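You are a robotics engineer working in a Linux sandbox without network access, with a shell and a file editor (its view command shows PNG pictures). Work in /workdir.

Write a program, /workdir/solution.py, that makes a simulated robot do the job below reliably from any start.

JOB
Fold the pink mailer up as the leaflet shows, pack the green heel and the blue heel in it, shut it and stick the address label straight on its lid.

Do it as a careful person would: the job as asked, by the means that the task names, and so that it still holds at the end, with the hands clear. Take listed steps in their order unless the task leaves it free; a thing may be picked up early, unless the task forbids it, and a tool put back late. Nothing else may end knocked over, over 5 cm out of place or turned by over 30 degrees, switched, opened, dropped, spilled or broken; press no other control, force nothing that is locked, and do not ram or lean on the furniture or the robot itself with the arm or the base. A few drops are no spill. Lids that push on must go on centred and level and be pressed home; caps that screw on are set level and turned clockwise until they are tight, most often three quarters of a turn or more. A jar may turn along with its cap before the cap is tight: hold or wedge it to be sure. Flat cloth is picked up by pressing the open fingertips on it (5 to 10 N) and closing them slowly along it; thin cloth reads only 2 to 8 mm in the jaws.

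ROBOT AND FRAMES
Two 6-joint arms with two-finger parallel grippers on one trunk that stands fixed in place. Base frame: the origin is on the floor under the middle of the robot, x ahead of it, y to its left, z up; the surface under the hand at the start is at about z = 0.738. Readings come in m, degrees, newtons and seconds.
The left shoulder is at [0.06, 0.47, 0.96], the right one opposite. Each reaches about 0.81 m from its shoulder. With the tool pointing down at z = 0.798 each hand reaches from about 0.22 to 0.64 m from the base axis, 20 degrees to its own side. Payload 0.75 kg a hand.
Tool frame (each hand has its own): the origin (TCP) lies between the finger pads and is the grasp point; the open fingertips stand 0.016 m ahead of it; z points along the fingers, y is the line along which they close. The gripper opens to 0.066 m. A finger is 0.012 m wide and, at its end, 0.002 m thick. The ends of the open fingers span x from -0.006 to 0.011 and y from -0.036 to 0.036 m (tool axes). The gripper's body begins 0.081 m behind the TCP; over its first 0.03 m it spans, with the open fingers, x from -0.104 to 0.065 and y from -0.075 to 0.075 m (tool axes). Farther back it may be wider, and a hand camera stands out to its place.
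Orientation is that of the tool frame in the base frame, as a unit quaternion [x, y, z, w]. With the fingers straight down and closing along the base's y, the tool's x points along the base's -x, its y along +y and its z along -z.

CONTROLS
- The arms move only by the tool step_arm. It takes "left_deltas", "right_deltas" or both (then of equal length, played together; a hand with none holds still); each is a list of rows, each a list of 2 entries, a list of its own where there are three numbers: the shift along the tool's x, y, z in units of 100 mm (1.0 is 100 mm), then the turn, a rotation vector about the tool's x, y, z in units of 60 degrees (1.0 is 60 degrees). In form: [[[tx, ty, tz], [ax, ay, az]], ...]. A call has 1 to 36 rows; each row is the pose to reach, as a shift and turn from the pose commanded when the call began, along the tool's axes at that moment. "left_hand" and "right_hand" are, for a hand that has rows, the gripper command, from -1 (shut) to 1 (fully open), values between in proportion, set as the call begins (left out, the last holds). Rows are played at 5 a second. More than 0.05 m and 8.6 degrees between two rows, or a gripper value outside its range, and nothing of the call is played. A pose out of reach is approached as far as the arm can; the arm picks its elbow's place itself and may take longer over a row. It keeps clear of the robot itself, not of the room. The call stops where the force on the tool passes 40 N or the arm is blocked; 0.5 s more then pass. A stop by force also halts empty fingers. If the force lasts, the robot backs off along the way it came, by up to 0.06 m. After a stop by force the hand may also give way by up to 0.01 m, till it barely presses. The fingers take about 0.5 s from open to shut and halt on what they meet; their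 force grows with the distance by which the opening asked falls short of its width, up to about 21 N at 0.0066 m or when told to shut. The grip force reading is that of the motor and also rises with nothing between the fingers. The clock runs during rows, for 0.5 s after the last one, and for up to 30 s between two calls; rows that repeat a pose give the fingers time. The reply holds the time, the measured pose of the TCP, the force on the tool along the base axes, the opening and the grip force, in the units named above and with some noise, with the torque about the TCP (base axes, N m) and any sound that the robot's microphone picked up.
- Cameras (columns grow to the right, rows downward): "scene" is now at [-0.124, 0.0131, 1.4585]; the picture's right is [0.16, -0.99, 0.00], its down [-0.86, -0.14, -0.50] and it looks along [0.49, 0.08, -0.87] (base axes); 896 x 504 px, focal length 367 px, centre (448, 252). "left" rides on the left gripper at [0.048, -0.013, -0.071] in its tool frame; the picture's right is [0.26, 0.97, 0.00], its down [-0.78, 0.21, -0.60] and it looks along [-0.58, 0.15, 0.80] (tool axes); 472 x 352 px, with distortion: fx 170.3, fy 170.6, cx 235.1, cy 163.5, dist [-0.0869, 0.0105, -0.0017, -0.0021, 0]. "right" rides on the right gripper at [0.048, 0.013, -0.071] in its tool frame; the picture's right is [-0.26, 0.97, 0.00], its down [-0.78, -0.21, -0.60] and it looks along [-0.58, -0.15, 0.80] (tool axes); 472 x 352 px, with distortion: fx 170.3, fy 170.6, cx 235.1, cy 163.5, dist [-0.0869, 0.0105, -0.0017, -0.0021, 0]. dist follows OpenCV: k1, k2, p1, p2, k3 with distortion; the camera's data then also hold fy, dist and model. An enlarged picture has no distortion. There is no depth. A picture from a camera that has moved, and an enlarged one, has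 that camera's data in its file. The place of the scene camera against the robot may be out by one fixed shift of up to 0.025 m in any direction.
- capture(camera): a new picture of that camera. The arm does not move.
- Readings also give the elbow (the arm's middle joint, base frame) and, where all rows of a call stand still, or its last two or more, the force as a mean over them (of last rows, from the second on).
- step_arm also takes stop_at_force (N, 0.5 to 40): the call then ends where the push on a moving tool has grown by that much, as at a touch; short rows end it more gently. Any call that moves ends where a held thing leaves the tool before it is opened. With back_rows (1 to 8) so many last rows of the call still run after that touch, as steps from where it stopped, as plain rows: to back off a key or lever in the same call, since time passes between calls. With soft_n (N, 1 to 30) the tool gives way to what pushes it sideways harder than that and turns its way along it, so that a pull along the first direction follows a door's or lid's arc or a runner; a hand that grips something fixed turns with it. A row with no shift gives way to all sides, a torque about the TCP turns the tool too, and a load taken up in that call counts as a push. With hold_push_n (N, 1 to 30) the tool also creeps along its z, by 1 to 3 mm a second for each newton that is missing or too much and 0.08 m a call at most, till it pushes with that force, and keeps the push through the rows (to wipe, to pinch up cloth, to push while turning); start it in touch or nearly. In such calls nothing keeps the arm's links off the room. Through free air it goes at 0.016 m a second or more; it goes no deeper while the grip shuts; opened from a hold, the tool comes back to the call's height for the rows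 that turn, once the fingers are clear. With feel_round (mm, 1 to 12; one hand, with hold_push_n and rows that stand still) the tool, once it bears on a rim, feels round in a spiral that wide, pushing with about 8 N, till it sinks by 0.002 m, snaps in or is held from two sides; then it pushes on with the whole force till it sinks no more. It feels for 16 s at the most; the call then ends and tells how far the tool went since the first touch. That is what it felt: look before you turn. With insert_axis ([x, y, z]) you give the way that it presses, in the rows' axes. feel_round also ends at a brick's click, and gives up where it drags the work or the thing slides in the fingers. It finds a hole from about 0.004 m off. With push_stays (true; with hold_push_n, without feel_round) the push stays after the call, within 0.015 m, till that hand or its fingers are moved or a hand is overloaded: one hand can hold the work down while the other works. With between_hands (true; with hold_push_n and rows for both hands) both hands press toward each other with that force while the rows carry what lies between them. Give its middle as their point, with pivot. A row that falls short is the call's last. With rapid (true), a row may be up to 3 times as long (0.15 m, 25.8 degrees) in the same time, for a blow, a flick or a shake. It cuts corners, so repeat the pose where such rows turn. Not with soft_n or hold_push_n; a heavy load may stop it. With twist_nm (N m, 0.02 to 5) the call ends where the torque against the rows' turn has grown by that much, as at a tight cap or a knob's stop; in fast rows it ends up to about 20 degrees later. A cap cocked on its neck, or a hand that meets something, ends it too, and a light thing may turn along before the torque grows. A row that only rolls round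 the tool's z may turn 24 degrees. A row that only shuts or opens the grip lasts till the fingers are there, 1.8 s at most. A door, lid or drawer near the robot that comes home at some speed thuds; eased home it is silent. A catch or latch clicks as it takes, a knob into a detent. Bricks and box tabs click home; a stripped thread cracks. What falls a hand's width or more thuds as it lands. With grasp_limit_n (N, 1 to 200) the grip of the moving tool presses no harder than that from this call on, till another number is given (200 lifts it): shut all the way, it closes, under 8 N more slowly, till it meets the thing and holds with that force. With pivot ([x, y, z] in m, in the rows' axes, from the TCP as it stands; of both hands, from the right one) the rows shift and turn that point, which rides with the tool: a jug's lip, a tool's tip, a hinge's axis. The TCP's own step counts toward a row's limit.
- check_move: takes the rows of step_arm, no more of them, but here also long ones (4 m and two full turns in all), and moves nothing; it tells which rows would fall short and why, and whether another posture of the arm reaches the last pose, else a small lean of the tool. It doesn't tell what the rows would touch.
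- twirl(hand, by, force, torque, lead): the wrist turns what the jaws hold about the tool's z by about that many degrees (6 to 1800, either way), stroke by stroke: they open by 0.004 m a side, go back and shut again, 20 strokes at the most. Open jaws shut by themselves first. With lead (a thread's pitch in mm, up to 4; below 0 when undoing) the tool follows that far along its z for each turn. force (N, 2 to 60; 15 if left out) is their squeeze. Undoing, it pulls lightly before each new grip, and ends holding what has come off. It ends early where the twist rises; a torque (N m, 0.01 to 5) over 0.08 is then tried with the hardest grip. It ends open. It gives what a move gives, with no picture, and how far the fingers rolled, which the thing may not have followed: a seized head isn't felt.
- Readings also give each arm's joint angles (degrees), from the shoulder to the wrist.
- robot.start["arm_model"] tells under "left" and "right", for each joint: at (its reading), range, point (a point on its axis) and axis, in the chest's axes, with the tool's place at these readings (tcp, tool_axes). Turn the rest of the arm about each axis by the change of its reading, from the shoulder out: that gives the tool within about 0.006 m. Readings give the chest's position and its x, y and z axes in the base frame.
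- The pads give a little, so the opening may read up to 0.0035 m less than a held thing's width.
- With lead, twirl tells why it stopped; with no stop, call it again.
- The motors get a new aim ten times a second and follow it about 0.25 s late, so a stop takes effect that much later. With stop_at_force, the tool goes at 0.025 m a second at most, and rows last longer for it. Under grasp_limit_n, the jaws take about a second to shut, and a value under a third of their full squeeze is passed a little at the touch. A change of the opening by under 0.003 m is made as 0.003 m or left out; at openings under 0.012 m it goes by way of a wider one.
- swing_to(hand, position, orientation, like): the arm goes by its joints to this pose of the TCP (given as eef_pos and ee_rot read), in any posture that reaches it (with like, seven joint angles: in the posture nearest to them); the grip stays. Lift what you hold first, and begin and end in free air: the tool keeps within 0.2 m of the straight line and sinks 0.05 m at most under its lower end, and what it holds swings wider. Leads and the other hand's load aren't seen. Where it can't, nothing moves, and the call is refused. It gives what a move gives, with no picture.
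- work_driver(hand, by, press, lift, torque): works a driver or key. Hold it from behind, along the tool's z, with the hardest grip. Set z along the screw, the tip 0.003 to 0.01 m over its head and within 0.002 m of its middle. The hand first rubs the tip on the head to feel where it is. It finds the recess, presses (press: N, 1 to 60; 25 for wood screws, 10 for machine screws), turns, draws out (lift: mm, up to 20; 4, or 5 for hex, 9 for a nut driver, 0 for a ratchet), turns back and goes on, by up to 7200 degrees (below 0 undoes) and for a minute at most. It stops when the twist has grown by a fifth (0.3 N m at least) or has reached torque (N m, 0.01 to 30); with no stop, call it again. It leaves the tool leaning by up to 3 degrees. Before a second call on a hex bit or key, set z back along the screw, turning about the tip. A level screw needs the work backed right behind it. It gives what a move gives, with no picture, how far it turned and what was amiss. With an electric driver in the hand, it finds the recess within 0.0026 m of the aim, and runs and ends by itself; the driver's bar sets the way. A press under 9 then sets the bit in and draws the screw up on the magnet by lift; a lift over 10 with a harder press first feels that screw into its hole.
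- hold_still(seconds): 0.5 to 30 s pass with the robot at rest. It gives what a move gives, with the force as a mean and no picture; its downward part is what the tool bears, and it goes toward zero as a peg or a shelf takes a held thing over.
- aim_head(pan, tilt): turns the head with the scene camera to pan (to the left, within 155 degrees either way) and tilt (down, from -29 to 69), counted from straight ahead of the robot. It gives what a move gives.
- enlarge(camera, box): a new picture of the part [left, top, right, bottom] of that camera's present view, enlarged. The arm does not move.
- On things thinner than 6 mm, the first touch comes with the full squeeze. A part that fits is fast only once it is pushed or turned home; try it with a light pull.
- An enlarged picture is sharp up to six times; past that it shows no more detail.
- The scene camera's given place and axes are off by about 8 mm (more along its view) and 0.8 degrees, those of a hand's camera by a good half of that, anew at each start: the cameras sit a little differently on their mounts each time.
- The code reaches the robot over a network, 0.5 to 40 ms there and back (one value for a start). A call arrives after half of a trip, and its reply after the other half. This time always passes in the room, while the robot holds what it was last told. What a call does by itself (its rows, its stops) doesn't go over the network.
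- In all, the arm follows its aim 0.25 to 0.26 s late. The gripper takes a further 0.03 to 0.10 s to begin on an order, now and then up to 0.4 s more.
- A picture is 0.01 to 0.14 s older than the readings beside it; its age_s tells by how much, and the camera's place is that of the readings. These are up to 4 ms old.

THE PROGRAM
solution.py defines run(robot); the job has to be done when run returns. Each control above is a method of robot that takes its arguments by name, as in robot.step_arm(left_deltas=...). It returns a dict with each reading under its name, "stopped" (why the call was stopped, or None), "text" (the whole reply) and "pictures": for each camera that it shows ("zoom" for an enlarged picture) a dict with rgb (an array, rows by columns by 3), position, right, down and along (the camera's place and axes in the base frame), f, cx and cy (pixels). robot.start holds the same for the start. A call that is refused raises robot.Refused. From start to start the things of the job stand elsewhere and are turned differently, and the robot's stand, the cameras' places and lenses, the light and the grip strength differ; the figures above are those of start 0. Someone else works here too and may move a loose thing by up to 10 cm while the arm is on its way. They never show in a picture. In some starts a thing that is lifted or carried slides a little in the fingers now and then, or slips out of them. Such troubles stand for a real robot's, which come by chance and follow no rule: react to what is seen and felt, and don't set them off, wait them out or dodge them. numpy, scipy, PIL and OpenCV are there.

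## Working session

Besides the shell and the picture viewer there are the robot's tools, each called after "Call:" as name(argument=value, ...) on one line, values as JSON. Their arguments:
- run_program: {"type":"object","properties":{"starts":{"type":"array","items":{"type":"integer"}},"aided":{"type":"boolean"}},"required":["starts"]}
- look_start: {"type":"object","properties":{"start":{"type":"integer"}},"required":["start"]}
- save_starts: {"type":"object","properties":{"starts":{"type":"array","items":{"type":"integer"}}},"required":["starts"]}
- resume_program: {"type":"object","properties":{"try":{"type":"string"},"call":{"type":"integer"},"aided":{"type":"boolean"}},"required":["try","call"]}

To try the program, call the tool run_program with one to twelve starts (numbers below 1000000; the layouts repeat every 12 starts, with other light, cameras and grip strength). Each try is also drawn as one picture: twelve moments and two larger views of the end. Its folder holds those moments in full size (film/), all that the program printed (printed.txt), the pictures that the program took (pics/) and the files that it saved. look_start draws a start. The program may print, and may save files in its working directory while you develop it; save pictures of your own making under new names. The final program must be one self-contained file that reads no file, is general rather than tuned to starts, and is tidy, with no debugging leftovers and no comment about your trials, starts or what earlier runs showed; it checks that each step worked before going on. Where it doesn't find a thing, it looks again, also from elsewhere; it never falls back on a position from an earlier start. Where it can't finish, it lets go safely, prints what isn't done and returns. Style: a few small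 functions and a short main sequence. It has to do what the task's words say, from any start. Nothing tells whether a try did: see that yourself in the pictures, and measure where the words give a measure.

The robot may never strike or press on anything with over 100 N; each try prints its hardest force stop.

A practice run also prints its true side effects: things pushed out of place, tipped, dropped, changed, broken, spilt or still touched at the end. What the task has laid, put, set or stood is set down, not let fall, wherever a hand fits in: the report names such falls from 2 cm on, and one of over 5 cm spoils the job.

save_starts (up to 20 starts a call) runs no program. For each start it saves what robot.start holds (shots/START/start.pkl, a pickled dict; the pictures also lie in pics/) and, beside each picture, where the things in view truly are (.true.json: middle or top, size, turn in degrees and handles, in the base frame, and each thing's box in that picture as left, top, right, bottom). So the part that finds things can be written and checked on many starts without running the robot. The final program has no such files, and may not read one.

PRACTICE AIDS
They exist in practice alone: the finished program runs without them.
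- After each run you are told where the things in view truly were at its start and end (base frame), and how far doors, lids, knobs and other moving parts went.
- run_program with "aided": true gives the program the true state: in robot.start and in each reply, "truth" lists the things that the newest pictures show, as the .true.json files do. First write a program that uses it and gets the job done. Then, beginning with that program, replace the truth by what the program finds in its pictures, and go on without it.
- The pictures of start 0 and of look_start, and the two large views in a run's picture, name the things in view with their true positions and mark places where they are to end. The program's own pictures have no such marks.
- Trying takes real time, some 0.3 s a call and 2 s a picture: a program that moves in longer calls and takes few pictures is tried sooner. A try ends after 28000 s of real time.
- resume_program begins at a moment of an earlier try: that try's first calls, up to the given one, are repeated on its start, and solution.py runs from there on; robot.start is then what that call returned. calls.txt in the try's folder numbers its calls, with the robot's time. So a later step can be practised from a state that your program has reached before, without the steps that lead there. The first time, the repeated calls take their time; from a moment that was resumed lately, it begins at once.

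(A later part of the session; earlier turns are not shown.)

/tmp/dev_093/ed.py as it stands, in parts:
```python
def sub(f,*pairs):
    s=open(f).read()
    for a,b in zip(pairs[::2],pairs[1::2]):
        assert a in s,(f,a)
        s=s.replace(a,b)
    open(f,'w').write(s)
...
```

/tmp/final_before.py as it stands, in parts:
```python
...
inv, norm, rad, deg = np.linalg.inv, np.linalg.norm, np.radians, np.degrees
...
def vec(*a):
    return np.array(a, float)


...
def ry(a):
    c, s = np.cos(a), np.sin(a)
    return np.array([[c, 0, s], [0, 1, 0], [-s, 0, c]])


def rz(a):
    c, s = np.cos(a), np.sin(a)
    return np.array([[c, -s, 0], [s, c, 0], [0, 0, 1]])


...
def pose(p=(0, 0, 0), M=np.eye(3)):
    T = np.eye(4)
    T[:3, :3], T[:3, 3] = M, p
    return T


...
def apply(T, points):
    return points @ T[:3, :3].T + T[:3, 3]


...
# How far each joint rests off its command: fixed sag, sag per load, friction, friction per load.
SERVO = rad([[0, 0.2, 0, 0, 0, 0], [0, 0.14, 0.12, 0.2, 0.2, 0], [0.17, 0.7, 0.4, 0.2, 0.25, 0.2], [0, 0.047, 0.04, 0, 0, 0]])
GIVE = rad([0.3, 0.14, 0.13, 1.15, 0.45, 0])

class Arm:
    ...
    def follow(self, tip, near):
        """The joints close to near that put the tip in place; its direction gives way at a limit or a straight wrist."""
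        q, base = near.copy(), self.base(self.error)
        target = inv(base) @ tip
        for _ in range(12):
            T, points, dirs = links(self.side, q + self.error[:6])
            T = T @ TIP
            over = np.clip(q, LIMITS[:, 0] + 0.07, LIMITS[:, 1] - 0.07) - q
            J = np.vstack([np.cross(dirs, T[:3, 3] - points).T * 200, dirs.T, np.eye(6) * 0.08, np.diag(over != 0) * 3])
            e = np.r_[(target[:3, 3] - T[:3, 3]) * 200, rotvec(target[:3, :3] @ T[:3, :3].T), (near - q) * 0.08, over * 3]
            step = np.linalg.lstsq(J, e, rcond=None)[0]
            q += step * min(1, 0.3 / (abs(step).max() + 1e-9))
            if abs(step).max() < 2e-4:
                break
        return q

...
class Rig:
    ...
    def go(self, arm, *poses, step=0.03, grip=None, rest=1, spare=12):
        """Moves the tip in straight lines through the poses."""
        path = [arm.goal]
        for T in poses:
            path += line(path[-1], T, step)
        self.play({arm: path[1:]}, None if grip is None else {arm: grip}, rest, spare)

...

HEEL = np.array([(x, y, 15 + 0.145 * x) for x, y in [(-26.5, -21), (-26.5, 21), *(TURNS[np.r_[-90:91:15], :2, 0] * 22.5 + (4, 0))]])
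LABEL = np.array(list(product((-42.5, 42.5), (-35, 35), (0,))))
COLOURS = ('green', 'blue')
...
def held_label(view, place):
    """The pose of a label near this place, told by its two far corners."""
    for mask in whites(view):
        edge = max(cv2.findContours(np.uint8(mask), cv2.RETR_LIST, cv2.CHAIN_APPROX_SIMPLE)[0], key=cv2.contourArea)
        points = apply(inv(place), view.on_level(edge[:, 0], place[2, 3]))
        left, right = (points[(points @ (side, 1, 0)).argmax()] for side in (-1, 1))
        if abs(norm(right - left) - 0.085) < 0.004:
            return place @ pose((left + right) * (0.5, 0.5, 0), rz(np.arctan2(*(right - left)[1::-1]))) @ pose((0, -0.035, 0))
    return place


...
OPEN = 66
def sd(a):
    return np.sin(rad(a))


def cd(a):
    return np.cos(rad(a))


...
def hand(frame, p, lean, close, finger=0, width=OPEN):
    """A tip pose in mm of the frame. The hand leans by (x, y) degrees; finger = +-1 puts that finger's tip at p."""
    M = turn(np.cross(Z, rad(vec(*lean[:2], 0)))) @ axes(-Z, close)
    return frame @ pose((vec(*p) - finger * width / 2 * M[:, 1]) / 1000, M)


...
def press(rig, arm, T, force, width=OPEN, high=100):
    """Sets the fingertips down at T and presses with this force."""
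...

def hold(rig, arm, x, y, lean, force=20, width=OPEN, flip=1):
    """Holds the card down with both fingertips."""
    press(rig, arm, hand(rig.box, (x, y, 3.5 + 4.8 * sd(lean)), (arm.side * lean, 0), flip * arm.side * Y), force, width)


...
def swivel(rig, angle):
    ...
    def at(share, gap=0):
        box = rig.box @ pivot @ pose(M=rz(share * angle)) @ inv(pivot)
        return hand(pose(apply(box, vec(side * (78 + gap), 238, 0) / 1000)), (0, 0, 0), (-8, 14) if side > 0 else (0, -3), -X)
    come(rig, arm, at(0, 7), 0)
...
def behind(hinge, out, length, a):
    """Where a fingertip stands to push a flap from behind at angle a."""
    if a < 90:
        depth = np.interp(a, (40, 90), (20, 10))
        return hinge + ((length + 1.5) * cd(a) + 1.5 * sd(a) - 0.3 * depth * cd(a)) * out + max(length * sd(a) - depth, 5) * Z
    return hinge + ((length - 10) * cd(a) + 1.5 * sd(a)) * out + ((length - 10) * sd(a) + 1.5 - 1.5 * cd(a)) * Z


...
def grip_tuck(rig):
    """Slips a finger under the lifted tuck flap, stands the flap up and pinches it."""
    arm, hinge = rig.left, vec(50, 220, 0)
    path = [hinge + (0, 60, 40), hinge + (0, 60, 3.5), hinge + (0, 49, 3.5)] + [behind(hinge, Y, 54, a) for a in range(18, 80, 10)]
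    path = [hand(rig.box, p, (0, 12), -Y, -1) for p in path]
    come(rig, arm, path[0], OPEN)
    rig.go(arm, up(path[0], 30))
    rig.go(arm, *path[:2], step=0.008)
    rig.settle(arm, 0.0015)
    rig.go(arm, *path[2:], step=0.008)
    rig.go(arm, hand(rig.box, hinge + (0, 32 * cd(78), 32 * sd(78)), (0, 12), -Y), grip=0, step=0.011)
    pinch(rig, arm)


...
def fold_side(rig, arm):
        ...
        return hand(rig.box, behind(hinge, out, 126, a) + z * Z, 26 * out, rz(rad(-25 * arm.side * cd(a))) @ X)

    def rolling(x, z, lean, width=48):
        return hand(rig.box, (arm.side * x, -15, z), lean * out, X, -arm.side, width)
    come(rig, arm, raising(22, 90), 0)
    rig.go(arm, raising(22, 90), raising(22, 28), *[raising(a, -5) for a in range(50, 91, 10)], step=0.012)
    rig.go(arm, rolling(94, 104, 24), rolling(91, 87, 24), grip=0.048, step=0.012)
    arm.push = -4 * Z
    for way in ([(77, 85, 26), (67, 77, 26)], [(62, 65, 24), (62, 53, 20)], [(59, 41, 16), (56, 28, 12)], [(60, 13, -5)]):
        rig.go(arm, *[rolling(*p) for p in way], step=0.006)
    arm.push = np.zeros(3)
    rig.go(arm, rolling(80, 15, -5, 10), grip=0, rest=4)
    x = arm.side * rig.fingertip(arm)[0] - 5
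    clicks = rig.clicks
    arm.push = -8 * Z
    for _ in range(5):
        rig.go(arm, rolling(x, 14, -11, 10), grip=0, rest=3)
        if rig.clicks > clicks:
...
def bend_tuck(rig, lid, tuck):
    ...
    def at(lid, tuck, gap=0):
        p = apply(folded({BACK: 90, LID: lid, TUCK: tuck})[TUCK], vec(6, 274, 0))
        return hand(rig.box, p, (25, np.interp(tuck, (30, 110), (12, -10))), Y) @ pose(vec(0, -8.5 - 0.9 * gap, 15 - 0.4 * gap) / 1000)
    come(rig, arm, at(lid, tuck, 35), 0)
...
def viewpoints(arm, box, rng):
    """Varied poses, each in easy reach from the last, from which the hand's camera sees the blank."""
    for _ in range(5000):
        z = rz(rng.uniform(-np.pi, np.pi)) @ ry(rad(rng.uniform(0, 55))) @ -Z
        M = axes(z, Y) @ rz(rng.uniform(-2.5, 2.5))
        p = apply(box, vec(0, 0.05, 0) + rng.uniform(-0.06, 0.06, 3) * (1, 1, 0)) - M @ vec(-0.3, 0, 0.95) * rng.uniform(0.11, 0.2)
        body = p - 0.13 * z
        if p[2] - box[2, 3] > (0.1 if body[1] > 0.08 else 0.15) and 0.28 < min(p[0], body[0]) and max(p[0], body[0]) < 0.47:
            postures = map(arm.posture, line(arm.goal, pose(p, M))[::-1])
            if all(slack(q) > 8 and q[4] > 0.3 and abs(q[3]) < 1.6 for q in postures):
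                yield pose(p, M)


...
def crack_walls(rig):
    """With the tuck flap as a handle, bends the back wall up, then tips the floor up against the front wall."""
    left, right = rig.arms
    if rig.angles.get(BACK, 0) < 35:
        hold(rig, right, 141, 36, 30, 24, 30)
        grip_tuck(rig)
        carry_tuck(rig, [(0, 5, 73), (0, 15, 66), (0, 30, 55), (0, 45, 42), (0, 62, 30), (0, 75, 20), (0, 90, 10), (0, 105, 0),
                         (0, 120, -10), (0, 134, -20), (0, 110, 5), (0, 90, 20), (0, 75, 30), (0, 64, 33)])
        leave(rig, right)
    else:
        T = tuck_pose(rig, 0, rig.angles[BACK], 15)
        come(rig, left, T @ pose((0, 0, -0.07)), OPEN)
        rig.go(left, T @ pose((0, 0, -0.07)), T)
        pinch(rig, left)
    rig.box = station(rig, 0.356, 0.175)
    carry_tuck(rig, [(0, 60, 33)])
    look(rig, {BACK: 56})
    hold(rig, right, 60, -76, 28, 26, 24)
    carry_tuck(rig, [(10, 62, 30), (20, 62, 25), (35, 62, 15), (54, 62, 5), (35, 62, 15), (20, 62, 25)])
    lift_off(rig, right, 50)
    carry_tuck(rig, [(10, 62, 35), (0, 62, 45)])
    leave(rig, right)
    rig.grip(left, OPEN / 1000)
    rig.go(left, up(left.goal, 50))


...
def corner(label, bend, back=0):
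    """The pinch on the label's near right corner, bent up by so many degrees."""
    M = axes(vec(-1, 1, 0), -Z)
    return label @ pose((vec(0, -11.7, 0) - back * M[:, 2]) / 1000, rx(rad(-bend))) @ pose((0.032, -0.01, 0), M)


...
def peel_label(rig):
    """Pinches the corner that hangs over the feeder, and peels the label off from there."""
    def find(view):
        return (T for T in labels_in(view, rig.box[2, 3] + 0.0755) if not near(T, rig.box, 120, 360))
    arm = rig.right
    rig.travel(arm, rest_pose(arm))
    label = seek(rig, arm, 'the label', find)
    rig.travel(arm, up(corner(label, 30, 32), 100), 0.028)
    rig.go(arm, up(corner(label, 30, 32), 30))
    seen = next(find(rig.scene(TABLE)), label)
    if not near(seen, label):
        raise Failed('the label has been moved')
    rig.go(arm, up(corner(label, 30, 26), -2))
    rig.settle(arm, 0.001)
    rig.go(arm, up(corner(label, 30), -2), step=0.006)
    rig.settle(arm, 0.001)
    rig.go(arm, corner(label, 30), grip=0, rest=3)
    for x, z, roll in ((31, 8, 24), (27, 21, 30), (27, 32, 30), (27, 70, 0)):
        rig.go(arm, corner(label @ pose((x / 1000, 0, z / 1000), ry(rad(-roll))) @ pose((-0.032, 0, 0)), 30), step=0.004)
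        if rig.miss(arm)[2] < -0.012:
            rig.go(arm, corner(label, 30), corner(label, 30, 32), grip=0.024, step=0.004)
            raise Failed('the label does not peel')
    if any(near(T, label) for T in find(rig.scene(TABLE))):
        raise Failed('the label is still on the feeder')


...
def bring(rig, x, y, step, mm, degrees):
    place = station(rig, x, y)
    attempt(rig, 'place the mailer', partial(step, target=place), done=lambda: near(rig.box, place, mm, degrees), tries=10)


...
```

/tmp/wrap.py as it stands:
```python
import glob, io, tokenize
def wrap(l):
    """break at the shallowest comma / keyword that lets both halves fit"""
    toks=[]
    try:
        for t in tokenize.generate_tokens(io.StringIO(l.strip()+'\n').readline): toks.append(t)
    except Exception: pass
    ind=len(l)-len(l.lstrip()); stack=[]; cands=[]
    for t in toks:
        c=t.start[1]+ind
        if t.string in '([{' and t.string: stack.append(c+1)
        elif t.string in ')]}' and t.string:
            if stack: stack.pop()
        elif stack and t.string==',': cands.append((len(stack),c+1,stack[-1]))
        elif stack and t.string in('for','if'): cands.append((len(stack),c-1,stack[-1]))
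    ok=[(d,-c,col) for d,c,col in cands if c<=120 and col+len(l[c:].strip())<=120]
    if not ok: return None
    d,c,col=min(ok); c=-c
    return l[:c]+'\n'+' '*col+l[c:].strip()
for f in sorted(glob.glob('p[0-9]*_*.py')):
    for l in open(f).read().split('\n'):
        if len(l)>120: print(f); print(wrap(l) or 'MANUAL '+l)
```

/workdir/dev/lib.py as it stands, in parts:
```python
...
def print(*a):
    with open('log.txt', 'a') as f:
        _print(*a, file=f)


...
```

```bash
cd /workdir/dev; cat > /tmp/wrap2.py <<'EOF'
import sys; sys.path.insert(0,'.')
from ed import sub
sub('p2_rig.py',
 "[0, 0.14, 0.12, 0.2, 0.2, 0], [0.17","[0, 0.14, 0.12, 0.2, 0.2, 0],\n             [0.17",
 "The joints close to near that put the tip in place; its direction gives way at a limit or a straight wrist.",
 "Joints close to near that put the tip in place; its direction gives way at a limit or a straight wrist.",
 "T[:3, :3].T), (near - q) * 0.08, over * 3]","T[:3, :3].T),\n                      (near - q) * 0.08, over * 3]")
sub('p3_see.py',
 "15 + 0.145 * x) for x, y in","15 + 0.145 * x)\n                 for x, y in",
 "            return place @ pose((left + right) * (0.5, 0.5, 0), rz(np.arctan2(*(right - left)[1::-1]))) @ pose((0, -0.035, 0))",
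 "            far_edge = pose((left + right) * (0.5, 0.5, 0), rz(np.arctan2(*(right - left)[1::-1])))\n            return place @ far_edge @ pose((0, -0.035, 0))")
sub('p55_look.py',
 "        p = apply(box, vec(0, 0.05, 0) + rng.uniform(-0.06, 0.06, 3) * (1, 1, 0)) - M @",
 "        target = apply(box, vec(0, 0.05, 0) + rng.uniform(-0.06, 0.06, 3) * (1, 1, 0))\n        p = target - M @",
 "        if p[2] - box[2, 3] > (0.1 if body[1] > 0.08 else 0.15) and 0.28",
 "        high_enough = p[2] - box[2, 3] > (0.1 if body[1] > 0.08 else 0.15)\n        if high_enough and 0.28")
sub('p5_moves.py',
 "    press(rig, arm, hand(rig.box, (x, y, 3.5 + 4.8 * sd(lean)), (arm.side * lean, 0), flip * arm.side * Y), force, width)",
 "    press(rig, arm, hand(rig.box, (x, y, 3.5 + 4.8 * sd(lean)), (arm.side * lean, 0), arm.side * Y), force, width)",
 "force=20, width=OPEN, flip=1):","force, width=OPEN):",
 "        return hand(pose(apply(box, vec(side * (78 + gap), 238, 0) / 1000)), (0, 0, 0),",
 "        spot = apply(box, vec(side * (78 + gap), 238, 0) / 1000)\n        return hand(pose(spot), (0, 0, 0),",
 "        return hinge + ((length + 1.5) * cd(a) + 1.5 * sd(a) - 0.3 * depth * cd(a)) * out +",
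 "        outward = (length + 1.5) * cd(a) + 1.5 * sd(a) - 0.3 * depth * cd(a)\n        return hinge + outward * out +",
 "hinge + (0, 49, 3.5)] + [behind","hinge + (0, 49, 3.5)]\n    path += [behind",
 "(62, 53, 20)], [(59, 41","(62, 53, 20)],\n                [(59, 41",
 "        return hand(rig.box, p, (25, np.interp(tuck, (30, 110), (12, -10))), Y) @ pose(",
 "        T = hand(rig.box, p, (25, np.interp(tuck, (30, 110), (12, -10))), Y)\n        return T @ pose(")
sub('p6_job.py',
 "(0, 90, 10), (0, 105, 0),\n                         (0, 120, -10), (0, 134, -20), (0, 110, 5), (0, 90, 20),",
 "(0, 90, 10),\n                         (0, 105, 0), (0, 120, -10), (0, 134, -20),\n                         (0, 110, 5), (0, 90, 20),",
 "        rig.go(arm, corner(label @ pose((x / 1000, 0, z / 1000), ry(rad(-roll))) @ pose((-0.032, 0, 0)), 30), step=0.004)",
 "        peeled = label @ pose((x / 1000, 0, z / 1000), ry(rad(-roll))) @ pose((-0.032, 0, 0))\n        rig.go(arm, corner(peeled, 30), step=0.004)",
 "target=place), done=lambda","target=place),\n            done=lambda")
src=open('/tmp/wrap.py').read().split("for f in sorted")[0]; exec(src)
for f in sorted(glob.glob('p[0-9]*_*.py')):
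    s=open(f).read()
    open(f,'w').write('\n'.join(wrap(l) if len(l)>120 else l for l in s.split('\n')))
EOF
grep -n "hold(rig" p[0-9]*.py; grep -n flip p[0-9]*.py; python3 /tmp/wrap2.py && python3 final.py && python3 - <<'EOF'
import ast,difflib
a=ast.unparse(ast.parse(open('/tmp/final_before.py').read())).split('\n'); b=ast.unparse(ast.parse(open('/workdir/solution.py').read())).split('\n')
for l in difflib.unified_diff(a,b,n=0,lineterm=''):
    if not l.startswith('@@'): print(l)
EOF
python3 -m pyflakes ../solution.py 2>&1 | head
```

```text
p5_moves.py:86:def hold(rig, arm, x, y, lean, force=20, width=OPEN, flip=1):
p6_job.py:15:    hold(rig, rig.right, 26, 126, 39, 30)
p6_job.py:23:        hold(rig, right, 141, 36, 30, 24, 30)
p6_job.py:36:    hold(rig, right, 60, -76, 28, 26, 24)
p6_job.py:46:    hold(rig, arm, arm.side * 168, 0, 18, 30)
p5_moves.py:86:def hold(rig, arm, x, y, lean, force=20, width=OPEN, flip=1):
p5_moves.py:88:    press(rig, arm, hand(rig.box, (x, y, 3.5 + 4.8 * sd(lean)), (arm.side * lean, 0), flip * arm.side * Y), force, width)
unused: ['__call__'] lines 1670 longest 120
--- 
+++ 
-        """The joints close to near that put the tip in place; its direction gives way at a limit or a straight wrist."""
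+        """Joints close to near that put the tip in place; its direction gives way at a limit or a straight wrist."""
-            return place @ pose((left + right) * (0.5, 0.5, 0), rz(np.arctan2(*(right - left)[1::-1]))) @ pose((0, -0.035, 0))
+            far_edge = pose((left + right) * (0.5, 0.5, 0), rz(np.arctan2(*(right - left)[1::-1])))
+            return place @ far_edge @ pose((0, -0.035, 0))
-def hold(rig, arm, x, y, lean, force=20, width=OPEN, flip=1):
+def hold(rig, arm, x, y, lean, force, width=OPEN):
-    press(rig, arm, hand(rig.box, (x, y, 3.5 + 4.8 * sd(lean)), (arm.side * lean, 0), flip * arm.side * Y), force, width)
+    press(rig, arm, hand(rig.box, (x, y, 3.5 + 4.8 * sd(lean)), (arm.side * lean, 0), arm.side * Y), force, width)
-        return hand(pose(apply(box, vec(side * (78 + gap), 238, 0) / 1000)), (0, 0, 0), (-8, 14) if side > 0 else (0, -3), -X)
+        spot = apply(box, vec(side * (78 + gap), 238, 0) / 1000)
+        return hand(pose(spot), (0, 0, 0), (-8, 14) if side > 0 else (0, -3), -X)
-        return hinge + ((length + 1.5) * cd(a) + 1.5 * sd(a) - 0.3 * depth * cd(a)) * out + max(length * sd(a) - depth, 5) * Z
+        outward = (length + 1.5) * cd(a) + 1.5 * sd(a) - 0.3 * depth * cd(a)
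+        return hinge + outward * out + max(length * sd(a) - depth, 5) * Z
-    path = [hinge + (0, 60, 40), hinge + (0, 60, 3.5), hinge + (0, 49, 3.5)] + [behind(hinge, Y, 54, a) for a in range(18, 80, 10)]
+    path = [hinge + (0, 60, 40), hinge + (0, 60, 3.5), hinge + (0, 49, 3.5)]
+    path += [behind(hinge, Y, 54, a) for a in range(18, 80, 10)]
-        return hand(rig.box, p, (25, np.interp(tuck, (30, 110), (12, -10))), Y) @ pose(vec(0, -8.5 - 0.9 * gap, 15 - 0.4 * gap) / 1000)
+        T = hand(rig.box, p, (25, np.interp(tuck, (30, 110), (12, -10))), Y)
+        return T @ pose(vec(0, -8.5 - 0.9 * gap, 15 - 0.4 * gap) / 1000)
-        p = apply(box, vec(0, 0.05, 0) + rng.uniform(-0.06, 0.06, 3) * (1, 1, 0)) - M @ vec(-0.3, 0, 0.95) * rng.uniform(0.11, 0.2)
+        target = apply(box, vec(0, 0.05, 0) + rng.uniform(-0.06, 0.06, 3) * (1, 1, 0))
+        p = target - M @ vec(-0.3, 0, 0.95) * rng.uniform(0.11, 0.2)
-        if p[2] - box[2, 3] > (0.1 if body[1] > 0.08 else 0.15) and 0.28 < min(p[0], body[0]) and (max(p[0], body[0]) < 0.47):
+        high_enough = p[2] - box[2, 3] > (0.1 if body[1] > 0.08 else 0.15)
+        if high_enough and 0.28 < min(p[0], body[0]) and (max(p[0], body[0]) < 0.47):
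-        rig.go(arm, corner(label @ pose((x / 1000, 0, z / 1000), ry(rad(-roll))) @ pose((-0.032, 0, 0)), 30), step=0.004)
+        peeled = label @ pose((x / 1000, 0, z / 1000), ry(rad(-roll))) @ pose((-0.032, 0, 0))
+        rig.go(arm, corner(peeled, 30), step=0.004)
python3.13: No module named pyflakes
```

Call:
run_program(starts=[72,73,74,75,76,77,78,79,80,81,82,83])

```text
start 72: the program ran to its end; ended at 1106 s after 595 calls; force stops 0; side effects: none; picture: runs/112_start72/film.png
truly, at the start (base frame, m): pink mailer middle [0.304, 0.075, 0.739], turned -66.0 degrees; green heel middle [0.401, 0.393, 0.747], turned 170.0 degrees; pink mailer inside top [0.308, 0.076, 0.741], turned -66.0 degrees; blue heel middle [0.52, 0.429, 0.747], turned -83.0 degrees; address label middle [0.539, -0.195, 0.813], turned -77.0 degrees; pink mailer right outer wall middle [0.352, -0.034, 0.739], turned to -0.0 degrees (shut 90.0, open 0.0); pink mailer right back ear middle [0.424, 0.009, 0.739], turned to 0.0 degrees (shut 90.0, open 0.0); pink mailer right wall top middle [0.366, -0.065, 0.739], turned to 0.0 degrees (shut 90.0, open 0.0); pink mailer back wall middle [0.382, 0.109, 0.739], turned to -0.0 degrees (shut 90.0, open 0.0); pink mailer right front ear middle [0.272, -0.058, 0.739], turned to -0.0 degrees (shut 90.0, open 0.0); pink mailer right inner wall middle [0.38, -0.096, 0.739], turned to 0.0 degrees (shut 90.0, open 0.0); pink mailer front wall middle [0.227, 0.041, 0.739], turned to 0.0 degrees (shut 90.0, open 0.0); pink mailer right lid wing middle [0.498, 0.052, 0.739], turned to 0.0 degrees (shut 90.0, open 0.0); pink mailer left lid wing middle [0.418, 0.233, 0.739], turned to 0.0 degrees (shut 90.0, open 0.0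); pink mailer lid middle [0.458, 0.142, 0.739], turned to -0.0 degrees (shut 90.0, open 0.0); pink mailer left back ear middle [0.336, 0.208, 0.739], turned to 0.0 degrees (shut 90.0, open 0.0)
truly, at the end (base frame, m): pink mailer middle [0.398, 0.087, 0.739], turned -6.0 degrees; green heel middle [0.436, 0.103, 0.75], turned 92.0 degrees; pink mailer inside top [0.399, 0.091, 0.741], turned -6.0 degrees; blue heel middle [0.363, 0.116, 0.75], turned -96.0 degrees; address label middle [0.539, -0.195, 0.813], turned -77.0 degrees; pink mailer lid middle [0.402, 0.122, 0.849], turned to 22.4 degrees (shut 90.0, open 0.0); pink mailer left lid wing middle [0.309, 0.115, 0.843], turned to 49.9 degrees (shut 90.0, open 0.0); pink mailer back wall middle [0.404, 0.141, 0.77], turned to 89.7 degrees (shut 90.0, open 0.0); pink mailer tuck flap middle [0.397, 0.078, 0.886], turned to 92.3 degrees (shut 90.0, open 0.0); pink mailer left back ear middle [0.317, 0.126, 0.768], turned to 89.5 degrees (shut 90.0, open 0.0); pink mailer left wall top middle [0.313, 0.096, 0.8], turned to 92.7 degrees (shut 90.0, open 0.0); pink mailer right lid wing middle [0.491, 0.097, 0.843], turned to 49.1 degrees (shut 90.0, open 0.0); pink mailer left inner wall middle [0.317, 0.096, 0.77], turned to 86.6 degrees (shut 90.0, open 0.0); pink mailer left outer wall middle [0.31, 0.096, 0.77], turned to 89.6 degrees (shut 90.0, open 0.0); pink mailer right back ear middle [0.486, 0.109, 0.768], turned to 89.5 degrees (shut 90.0, open 0.0); pink mailer right wall top middle [0.483, 0.079, 0.8], turned to 88.7 degrees (shut 90.0, open 0.0)
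truly, parts that move: pink mailer right outer wall turns from 90 (shut) to 0 (open) degrees: -0 at the start, -25.7 to 90.4 on the way, 89.5 at the end; pink mailer right back ear turns from 90 (shut) to 0 (open) degrees: 0 at the start, -41 to 158.2 on the way, 89.5 at the end; pink mailer right wall top turns from 90 (shut) to 0 (open) degrees: 0 at the start, -0.2 to 97.8 on the way, 88.7 at the end; pink mailer back wall turns from 90 (shut) to 0 (open) degrees: -0 at the start, -0 to 152.4 on the way, 89.7 at the end; pink mailer right front ear turns from 90 (shut) to 0 (open) degrees: -0 at the start, -32.5 to 172 on the way, 89.5 at the end; pink mailer right inner wall turns from 90 (shut) to 0 (open) degrees: 0 at the start, -0.1 to 103.1 on the way, 90.6 at the end; pink mailer front wall turns from 90 (shut) to 0 (open) degrees: 0 at the start, 0 to 150.3 on the way, 89.5 at the end; pink mailer right lid wing turns from 90 (shut) to 0 (open) degrees: 0 at the start, -0.4 to 94.6 on the way, 49.1 at the end
Trouble: the right hand cannot reach [0.379 0.032 0.905]
Trouble: the right hand cannot reach [0.382 0.006 0.905]
Trouble: could not shut the lid
Not done: shutting the mailer, labelling it

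start 73: the program ran to its end; ended at 1177 s after 650 calls; force stops 0; side effects: none; picture: runs/112_start73/film.png
truly, at the start (base frame, m): pink mailer middle [0.28, 0.078, 0.738], turned -79.0 degrees; green heel middle [0.448, 0.291, 0.746], turned 17.0 degrees; pink mailer inside top [0.284, 0.079, 0.739], turned -79.0 degrees; blue heel middle [0.368, 0.299, 0.746], turned -74.0 degrees; address label middle [0.425, -0.22, 0.812], turned -77.0 degrees; pink mailer right wall top middle [0.309, -0.072, 0.738], turned to 0.0 degrees (shut 90.0, open 0.0); pink mailer right outer wall middle [0.302, -0.039, 0.738], turned to -0.0 degrees (shut 90.0, open 0.0); pink mailer right inner wall middle [0.315, -0.105, 0.738], turned to 0.0 degrees (shut 90.0, open 0.0); pink mailer right back ear middle [0.382, -0.013, 0.738], turned to 0.0 degrees (shut 90.0, open 0.0); pink mailer right front ear middle [0.219, -0.044, 0.738], turned to -0.0 degrees (shut 90.0, open 0.0); label feeder middle [0.472, -0.21, 0.774], turned -77.0 degrees; pink mailer right lid wing middle [0.464, 0.012, 0.738], turned to 0.0 degrees (shut 90.0, open 0.0); pink mailer back wall middle [0.363, 0.094, 0.738], turned to -0.0 degrees (shut 90.0, open 0.0); pink mailer left back ear middle [0.342, 0.2, 0.738], turned to 0.0 degrees (shut 90.0, open 0.0); pink mailer left lid wing middle [0.426, 0.207, 0.738], turned to 0.0 degrees (shut 90.0, open 0.0); pink mailer left wall top middle [0.252, 0.228, 0.738], turned to 0.0 degrees (shut 90.0, open 0.0)
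truly, at the end (base frame, m): pink mailer middle [0.414, 0.077, 0.738], turned -92.0 degrees; green heel middle [0.408, 0.049, 0.749], turned -1.0 degrees; pink mailer inside top [0.418, 0.077, 0.739], turned -92.0 degrees; blue heel middle [0.41, 0.11, 0.749], turned 178.0 degrees; address label middle [0.413, 0.063, 0.799], turned -92.0 degrees; pink mailer left wall top middle [0.417, 0.163, 0.799], turned to 87.8 degrees (shut 90.0, open 0.0); pink mailer right wall top middle [0.411, -0.008, 0.799], turned to 90.3 degrees (shut 90.0, open 0.0); pink mailer left outer wall middle [0.417, 0.166, 0.769], turned to 89.6 degrees (shut 90.0, open 0.0); pink mailer right front ear middle [0.381, -0.007, 0.767], turned to 89.5 degrees (shut 90.0, open 0.0); pink mailer left front ear middle [0.386, 0.163, 0.767], turned to 89.5 degrees (shut 90.0, open 0.0); pink mailer left lid wing middle [0.418, 0.155, 0.774], turned to 88.7 degrees (shut 90.0, open 0.0); pink mailer left inner wall middle [0.417, 0.159, 0.769], turned to 91.8 degrees (shut 90.0, open 0.0); pink mailer right outer wall middle [0.411, -0.011, 0.769], turned to 89.6 degrees (shut 90.0, open 0.0); pink mailer left back ear middle [0.447, 0.162, 0.767], turned to 89.5 degrees (shut 90.0, open 0.0); pink mailer right lid wing middle [0.413, 0.0, 0.774], turned to 87.8 degrees (shut 90.0, open 0.0); pink mailer right inner wall middle [0.412, -0.004, 0.769], turned to 90.1 degrees (shut 90.0, open 0.0)
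truly, parts that move: pink mailer right wall top turns from 90 (shut) to 0 (open) degrees: 0 at the start, -0.4 to 99.1 on the way, 90.3 at the end; pink mailer right outer wall turns from 90 (shut) to 0 (open) degrees: -0 at the start, -1 to 90.4 on the way, 89.6 at the end; pink mailer right inner wall turns from 90 (shut) to 0 (open) degrees: 0 at the start, 0 to 111.2 on the way, 90.1 at the end; pink mailer right back ear turns from 90 (shut) to 0 (open) degrees: 0 at the start, -43.9 to 159.8 on the way, 89.5 at the end; pink mailer right front ear turns from 90 (shut) to 0 (open) degrees: -0 at the start, -36.7 to 172 on the way, 89.5 at the end; pink mailer right lid wing turns from 90 (shut) to 0 (open) degrees: 0 at the start, 0 to 94.6 on the way, 87.8 at the end; pink mailer back wall turns from 90 (shut) to 0 (open) degrees: -0 at the start, -0 to 153.2 on the way, 91 at the end; pink mailer left back ear turns from 90 (shut) to 0 (open) degrees: 0 at the start, -43.9 to 160.7 on the way, 89.5 at the end

start 74: the program ran to its end; ended at 1369 s after 756 calls; force stops 0; side effects: none; picture: runs/112_start74/film.png
truly, at the start (base frame, m): pink mailer middle [0.23, 0.229, 0.745], turned -90.0 degrees; green heel middle [0.47, 0.399, 0.753], turned 98.0 degrees; pink mailer inside top [0.234, 0.229, 0.746], turned -90.0 degrees; blue heel middle [0.392, 0.496, 0.753], turned 47.0 degrees; address label middle [0.418, -0.128, 0.819], turned -87.0 degrees; pink mailer right inner wall middle [0.229, 0.042, 0.745], turned to 0.0 degrees (shut 90.0, open 0.0); pink mailer right wall top middle [0.229, 0.076, 0.745], turned to 0.0 degrees (shut 90.0, open 0.0); pink mailer right back ear middle [0.313, 0.119, 0.745], turned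 to 0.0 degrees (shut 90.0, open 0.0); pink mailer right outer wall middle [0.23, 0.11, 0.745], turned to -0.0 degrees (shut 90.0, open 0.0); pink mailer right lid wing middle [0.398, 0.128, 0.745], turned to 0.0 degrees (shut 90.0, open 0.0); pink mailer right front ear middle [0.147, 0.12, 0.745], turned to -0.0 degrees (shut 90.0, open 0.0); pink mailer back wall middle [0.315, 0.228, 0.745], turned to -0.0 degrees (shut 90.0, open 0.0); pink mailer lid middle [0.398, 0.228, 0.745], turned to -0.0 degrees (shut 90.0, open 0.0); label feeder middle [0.466, -0.126, 0.781], turned -87.0 degrees; pink mailer left back ear middle [0.314, 0.337, 0.745], turned to 0.0 degrees (shut 90.0, open 0.0); pink mailer front wall middle [0.146, 0.229, 0.745], turned to -0.0 degrees (shut 90.0, open 0.0)
truly, at the end (base frame, m): pink mailer middle [0.413, 0.079, 0.745], turned -93.0 degrees; green heel middle [0.406, 0.055, 0.756], turned -2.0 degrees; pink mailer inside top [0.417, 0.079, 0.746], turned -93.0 degrees; blue heel middle [0.411, 0.114, 0.756], turned -3.0 degrees; address label middle [0.416, 0.065, 0.806], turned -93.0 degrees; pink mailer left wall top middle [0.417, 0.164, 0.806], turned to 91.8 degrees (shut 90.0, open 0.0); pink mailer right wall top middle [0.409, -0.006, 0.806], turned to 87.9 degrees (shut 90.0, open 0.0); pink mailer right front ear middle [0.378, -0.004, 0.774], turned to 89.5 degrees (shut 90.0, open 0.0); label feeder middle [0.466, -0.126, 0.781], turned -87.0 degrees; pink mailer left outer wall middle [0.417, 0.168, 0.776], turned to 89.6 degrees (shut 90.0, open 0.0); pink mailer right outer wall middle [0.408, -0.009, 0.776], turned to 89.5 degrees (shut 90.0, open 0.0); pink mailer left front ear middle [0.387, 0.166, 0.774],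 turned to 89.5 degrees (shut 90.0, open 0.0); pink mailer left lid wing middle [0.418, 0.157, 0.781], turned to 89.0 degrees (shut 90.0, open 0.0); pink mailer left inner wall middle [0.417, 0.161, 0.776], turned to 87.6 degrees (shut 90.0, open 0.0); pink mailer right lid wing middle [0.41, 0.002, 0.781], turned to 88.9 degrees (shut 90.0, open 0.0); pink mailer right inner wall middle [0.409, -0.002, 0.776], turned to 91.5 degrees (shut 90.0, open 0.0)
truly, parts that move: pink mailer right inner wall turns from 90 (shut) to 0 (open) degrees: 0 at the start, 0 to 111.5 on the way, 91.5 at the end; pink mailer right wall top turns from 90 (shut) to 0 (open) degrees: 0 at the start, -0.3 to 98.9 on the way, 87.9 at the end; pink mailer right back ear turns from 90 (shut) to 0 (open) degrees: 0 at the start, -43.5 to 155.7 on the way, 89.5 at the end; pink mailer right outer wall turns from 90 (shut) to 0 (open) degrees: -0 at the start, -5 to 90.4 on the way, 89.5 at the end; pink mailer right lid wing turns from 90 (shut) to 0 (open) degrees: 0 at the start, -1.9 to 95 on the way, 88.9 at the end; pink mailer right front ear turns from 90 (shut) to 0 (open) degrees: -0 at the start, -39.3 to 172 on the way, 89.5 at the end; pink mailer back wall turns from 90 (shut) to 0 (open) degrees: -0 at the start, -0 to 153.2 on the way, 91 at the end; pink mailer lid turns from 90 (shut) to 0 (open) degrees: -0 at the start, -8 to 91.5 on the way, 91.5 at the end
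Trouble: the right camera does not find the blank

start 75: the program ran to its end; ended at 1201 s after 658 calls; force stops 0; side effects: none; picture: runs/112_start75/film.png
truly, at the start (base frame, m): pink mailer middle [0.337, 0.037, 0.745], turned -104.0 degrees; green heel middle [0.36, 0.385, 0.753], turned -7.0 degrees; pink mailer inside top [0.341, 0.036, 0.747], turned -104.0 degrees; blue heel middle [0.531, 0.244, 0.753], turned 15.0 degrees; address label middle [0.428, -0.192, 0.819], turned -121.0 degrees; pink mailer right outer wall middle [0.308, -0.078, 0.745], turned to -0.0 degrees (shut 90.0, open 0.0); pink mailer right wall top middle [0.3, -0.111, 0.745], turned to 0.0 degrees (shut 90.0, open 0.0); pink mailer right back ear middle [0.391, -0.089, 0.745], turned to 0.0 degrees (shut 90.0, open 0.0); pink mailer right inner wall middle [0.292, -0.143, 0.745], turned to 0.0 degrees (shut 90.0, open 0.0); pink mailer left inner wall middle [0.383, 0.217, 0.745], turned to 0.0 degrees (shut 90.0, open 0.0); pink mailer left wall top middle [0.375, 0.185, 0.745], turned to 0.0 degrees (shut 90.0, open 0.0); label feeder middle [0.469, -0.217, 0.781], turned -121.0 degrees; pink mailer right front ear middle [0.23, -0.048, 0.745], turned to -0.0 degrees (shut 90.0, open 0.0); pink mailer left outer wall middle [0.367, 0.152, 0.745], turned to -0.0 degrees (shut 90.0, open 0.0); pink mailer right lid wing middle [0.476, -0.101, 0.745], turned to 0.0 degrees (shut 90.0, open 0.0); pink mailer back wall middle [0.419, 0.016, 0.745], turned to -0.0 degrees (shut 90.0, open 0.0)
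truly, at the end (base frame, m): pink mailer middle [0.412, 0.079, 0.745], turned -89.0 degrees; green heel middle [0.41, 0.053, 0.756], turned -178.0 degrees; pink mailer inside top [0.416, 0.079, 0.747], turned -89.0 degrees; blue heel middle [0.412, 0.116, 0.756], turned -2.0 degrees; address label middle [0.409, 0.064, 0.806], turned -89.0 degrees; pink mailer left wall top middle [0.411, 0.165, 0.806], turned to 92.6 degrees (shut 90.0, open 0.0); pink mailer right wall top middle [0.413, -0.006, 0.806], turned to 88.3 degrees (shut 90.0, open 0.0); pink mailer right front ear middle [0.383, -0.006, 0.775], turned to 89.5 degrees (shut 90.0, open 0.0); pink mailer left outer wall middle [0.411, 0.168, 0.776], turned to 89.6 degrees (shut 90.0, open 0.0); pink mailer left lid wing middle [0.413, 0.157, 0.782], turned to 89.0 degrees (shut 90.0, open 0.0); pink mailer left front ear middle [0.381, 0.164, 0.775], turned to 89.5 degrees (shut 90.0, open 0.0); pink mailer left inner wall middle [0.411, 0.161, 0.776], turned to 86.7 degrees (shut 90.0, open 0.0); pink mailer right outer wall middle [0.413, -0.009, 0.776], turned to 89.5 degrees (shut 90.0, open 0.0); pink mailer left back ear middle [0.441, 0.165, 0.774], turned to 89.5 degrees (shut 90.0, open 0.0); pink mailer right lid wing middle [0.414, 0.002, 0.782], turned to 89.0 degrees (shut 90.0, open 0.0); pink mailer right inner wall middle [0.413, -0.002, 0.777], turned to 91.0 degrees (shut 90.0, open 0.0)
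truly, parts that move: pink mailer right outer wall turns from 90 (shut) to 0 (open) degrees: -0 at the start, -2.5 to 90.5 on the way, 89.5 at the end; pink mailer right wall top turns from 90 (shut) to 0 (open) degrees: 0 at the start, -0.4 to 98.4 on the way, 88.3 at the end; pink mailer right back ear turns from 90 (shut) to 0 (open) degrees: 0 at the start, -38 to 156.1 on the way, 89.5 at the end; pink mailer right inner wall turns from 90 (shut) to 0 (open) degrees: 0 at the start, 0 to 111.2 on the way, 91 at the end; pink mailer left inner wall turns from 90 (shut) to 0 (open) degrees: 0 at the start, 0 to 108.1 on the way, 86.7 at the end; pink mailer left wall top turns from 90 (shut) to 0 (open) degrees: 0 at the start, -0.4 to 99.8 on the way, 92.6 at the end; pink mailer right front ear turns from 90 (shut) to 0 (open) degrees: -0 at the start, -31.6 to 172 on the way, 89.5 at the end; pink mailer left outer wall turns from 90 (shut) to 0 (open) degrees: -0 at the start, -2 to 90.4 on the way, 89.6 at the end

start 76: the program ran to its end; ended at 1192 s after 646 calls; force stops 0; side effects: none; picture: runs/112_start76/film.png
truly, at the start (base frame, m): pink mailer middle [0.317, 0.14, 0.74], turned -85.0 degrees; green heel middle [0.278, 0.424, 0.748], turned -126.0 degrees; pink mailer inside top [0.321, 0.14, 0.741], turned -85.0 degrees; blue heel middle [0.441, 0.366, 0.748], turned -170.0 degrees; address label middle [0.427, -0.138, 0.814], turned -90.0 degrees; pink mailer right front ear middle [0.244, 0.025, 0.74], turned to -0.0 degrees (shut 90.0, open 0.0); pink mailer right outer wall middle [0.328, 0.022, 0.74], turned to -0.0 degrees (shut 90.0, open 0.0); pink mailer right wall top middle [0.331, -0.012, 0.74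], turned to 0.0 degrees (shut 90.0, open 0.0); pink mailer right inner wall middle [0.334, -0.045, 0.74], turned to 0.0 degrees (shut 90.0, open 0.0); pink mailer front wall middle [0.234, 0.133, 0.74], turned to 0.0 degrees (shut 90.0, open 0.0); pink mailer right back ear middle [0.41, 0.039, 0.74], turned to 0.0 degrees (shut 90.0, open 0.0); pink mailer back wall middle [0.402, 0.147, 0.74], turned to -0.0 degrees (shut 90.0, open 0.0); pink mailer left inner wall middle [0.301, 0.326, 0.74], turned to 0.0 degrees (shut 90.0, open 0.0); pink mailer left wall top middle [0.304, 0.292, 0.74], turned to 0.0 degrees (shut 90.0, open 0.0); pink mailer right lid wing middle [0.493, 0.056, 0.74], turned to 0.0 degrees (shut 90.0, open 0.0); pink mailer left front ear middle [0.225, 0.241, 0.74], turned to -0.0 degrees (shut 90.0, open 0.0)
truly, at the end (base frame, m): pink mailer middle [0.408, 0.076, 0.74], turned -92.0 degrees; green heel middle [0.398, 0.05, 0.751], turned -1.0 degrees; pink mailer inside top [0.412, 0.076, 0.741], turned -92.0 degrees; blue heel middle [0.399, 0.108, 0.751], turned 0.0 degrees; address label middle [0.406, 0.062, 0.8], turned -93.0 degrees; pink mailer left wall top middle [0.411, 0.161, 0.801], turned to 89.1 degrees (shut 90.0, open 0.0); pink mailer right wall top middle [0.405, -0.009, 0.801], turned to 87.1 degrees (shut 90.0, open 0.0); pink mailer right front ear middle [0.375, -0.008, 0.769], turned to 89.5 degrees (shut 90.0, open 0.0); pink mailer left outer wall middle [0.411, 0.164, 0.771], turned to 89.5 degrees (shut 90.0, open 0.0); pink mailer left lid wing middle [0.412, 0.153, 0.776], turned to 89.0 degrees (shut 90.0, open 0.0); pink mailer left front ear middle [0.38, 0.162, 0.769], turned to 89.5 degrees (shut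 90.0, open 0.0); pink mailer left inner wall middle [0.411, 0.157, 0.771], turned to 90.3 degrees (shut 90.0, open 0.0); pink mailer right outer wall middle [0.405, -0.013, 0.771], turned to 89.6 degrees (shut 90.0, open 0.0); pink mailer left back ear middle [0.44, 0.16, 0.769], turned to 89.5 degrees (shut 90.0, open 0.0); pink mailer right inner wall middle [0.405, -0.006, 0.771], turned to 92.4 degrees (shut 90.0, open 0.0); pink mailer right lid wing middle [0.406, -0.002, 0.776], turned to 88.8 degrees (shut 90.0, open 0.0)
truly, parts that move: pink mailer right front ear turns from 90 (shut) to 0 (open) degrees: -0 at the start, -41.8 to 172 on the way, 89.5 at the end; pink mailer right outer wall turns from 90 (shut) to 0 (open) degrees: -0 at the start, -3.9 to 90.5 on the way, 89.6 at the end; pink mailer right wall top turns from 90 (shut) to 0 (open) degrees: 0 at the start, -0.4 to 94.8 on the way, 87.1 at the end; pink mailer right inner wall turns from 90 (shut) to 0 (open) degrees: 0 at the start, 0 to 110.8 on the way, 92.4 at the end; pink mailer front wall turns from 90 (shut) to 0 (open) degrees: 0 at the start, 0 to 152.6 on the way, 89.4 at the end; pink mailer right back ear turns from 90 (shut) to 0 (open) degrees: 0 at the start, -42 to 159.1 on the way, 89.5 at the end; pink mailer back wall turns from 90 (shut) to 0 (open) degrees: -0 at the start, -0 to 152.8 on the way, 91 at the end; pink mailer left inner wall turns from 90 (shut) to 0 (open) degrees: 0 at the start, 0 to 107.9 on the way, 90.3 at the end

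start 77: the program ran to its end; ended at 1122 s after 627 calls; force stops 0; side effects: none; picture: runs/112_start77/film.png
truly, at the start (base frame, m): pink mailer middle [0.318, 0.194, 0.74], turned -78.0 degrees; green heel middle [0.323, 0.469, 0.748], turned -149.0 degrees; pink mailer inside top [0.322, 0.195, 0.741], turned -78.0 degrees; blue heel middle [0.469, 0.424, 0.748], turned -29.0 degrees; address label middle [0.445, -0.222, 0.814], turned -82.0 degrees; pink mailer right front ear middle [0.259, 0.07, 0.74], turned to -0.0 degrees (shut 90.0, open 0.0); pink mailer right wall top middle [0.349, 0.044, 0.74], turned to 0.0 degrees (shut 90.0, open 0.0); pink mailer right inner wall middle [0.356, 0.012, 0.74], turned to 0.0 degrees (shut 90.0, open 0.0); pink mailer right outer wall middle [0.343, 0.077, 0.74], turned to -0.0 degrees (shut 90.0, open 0.0); pink mailer left inner wall middle [0.28, 0.376, 0.74], turned to 0.0 degrees (shut 90.0, open 0.0); pink mailer right back ear middle [0.422, 0.104, 0.74], turned to 0.0 degrees (shut 90.0, open 0.0); pink mailer front wall middle [0.236, 0.176, 0.74], turned to 0.0 degrees (shut 90.0, open 0.0); pink mailer left wall top middle [0.287, 0.343, 0.74], turned to 0.0 degrees (shut 90.0, open 0.0); pink mailer left back ear middle [0.377, 0.317, 0.74], turned to 0.0 degrees (shut 90.0, open 0.0); pink mailer left outer wall middle [0.294, 0.31, 0.74], turned to -0.0 degrees (shut 90.0, open 0.0); pink mailer left lid wing middle [0.462, 0.325, 0.74], turned to 0.0 degrees (shut 90.0, open 0.0)
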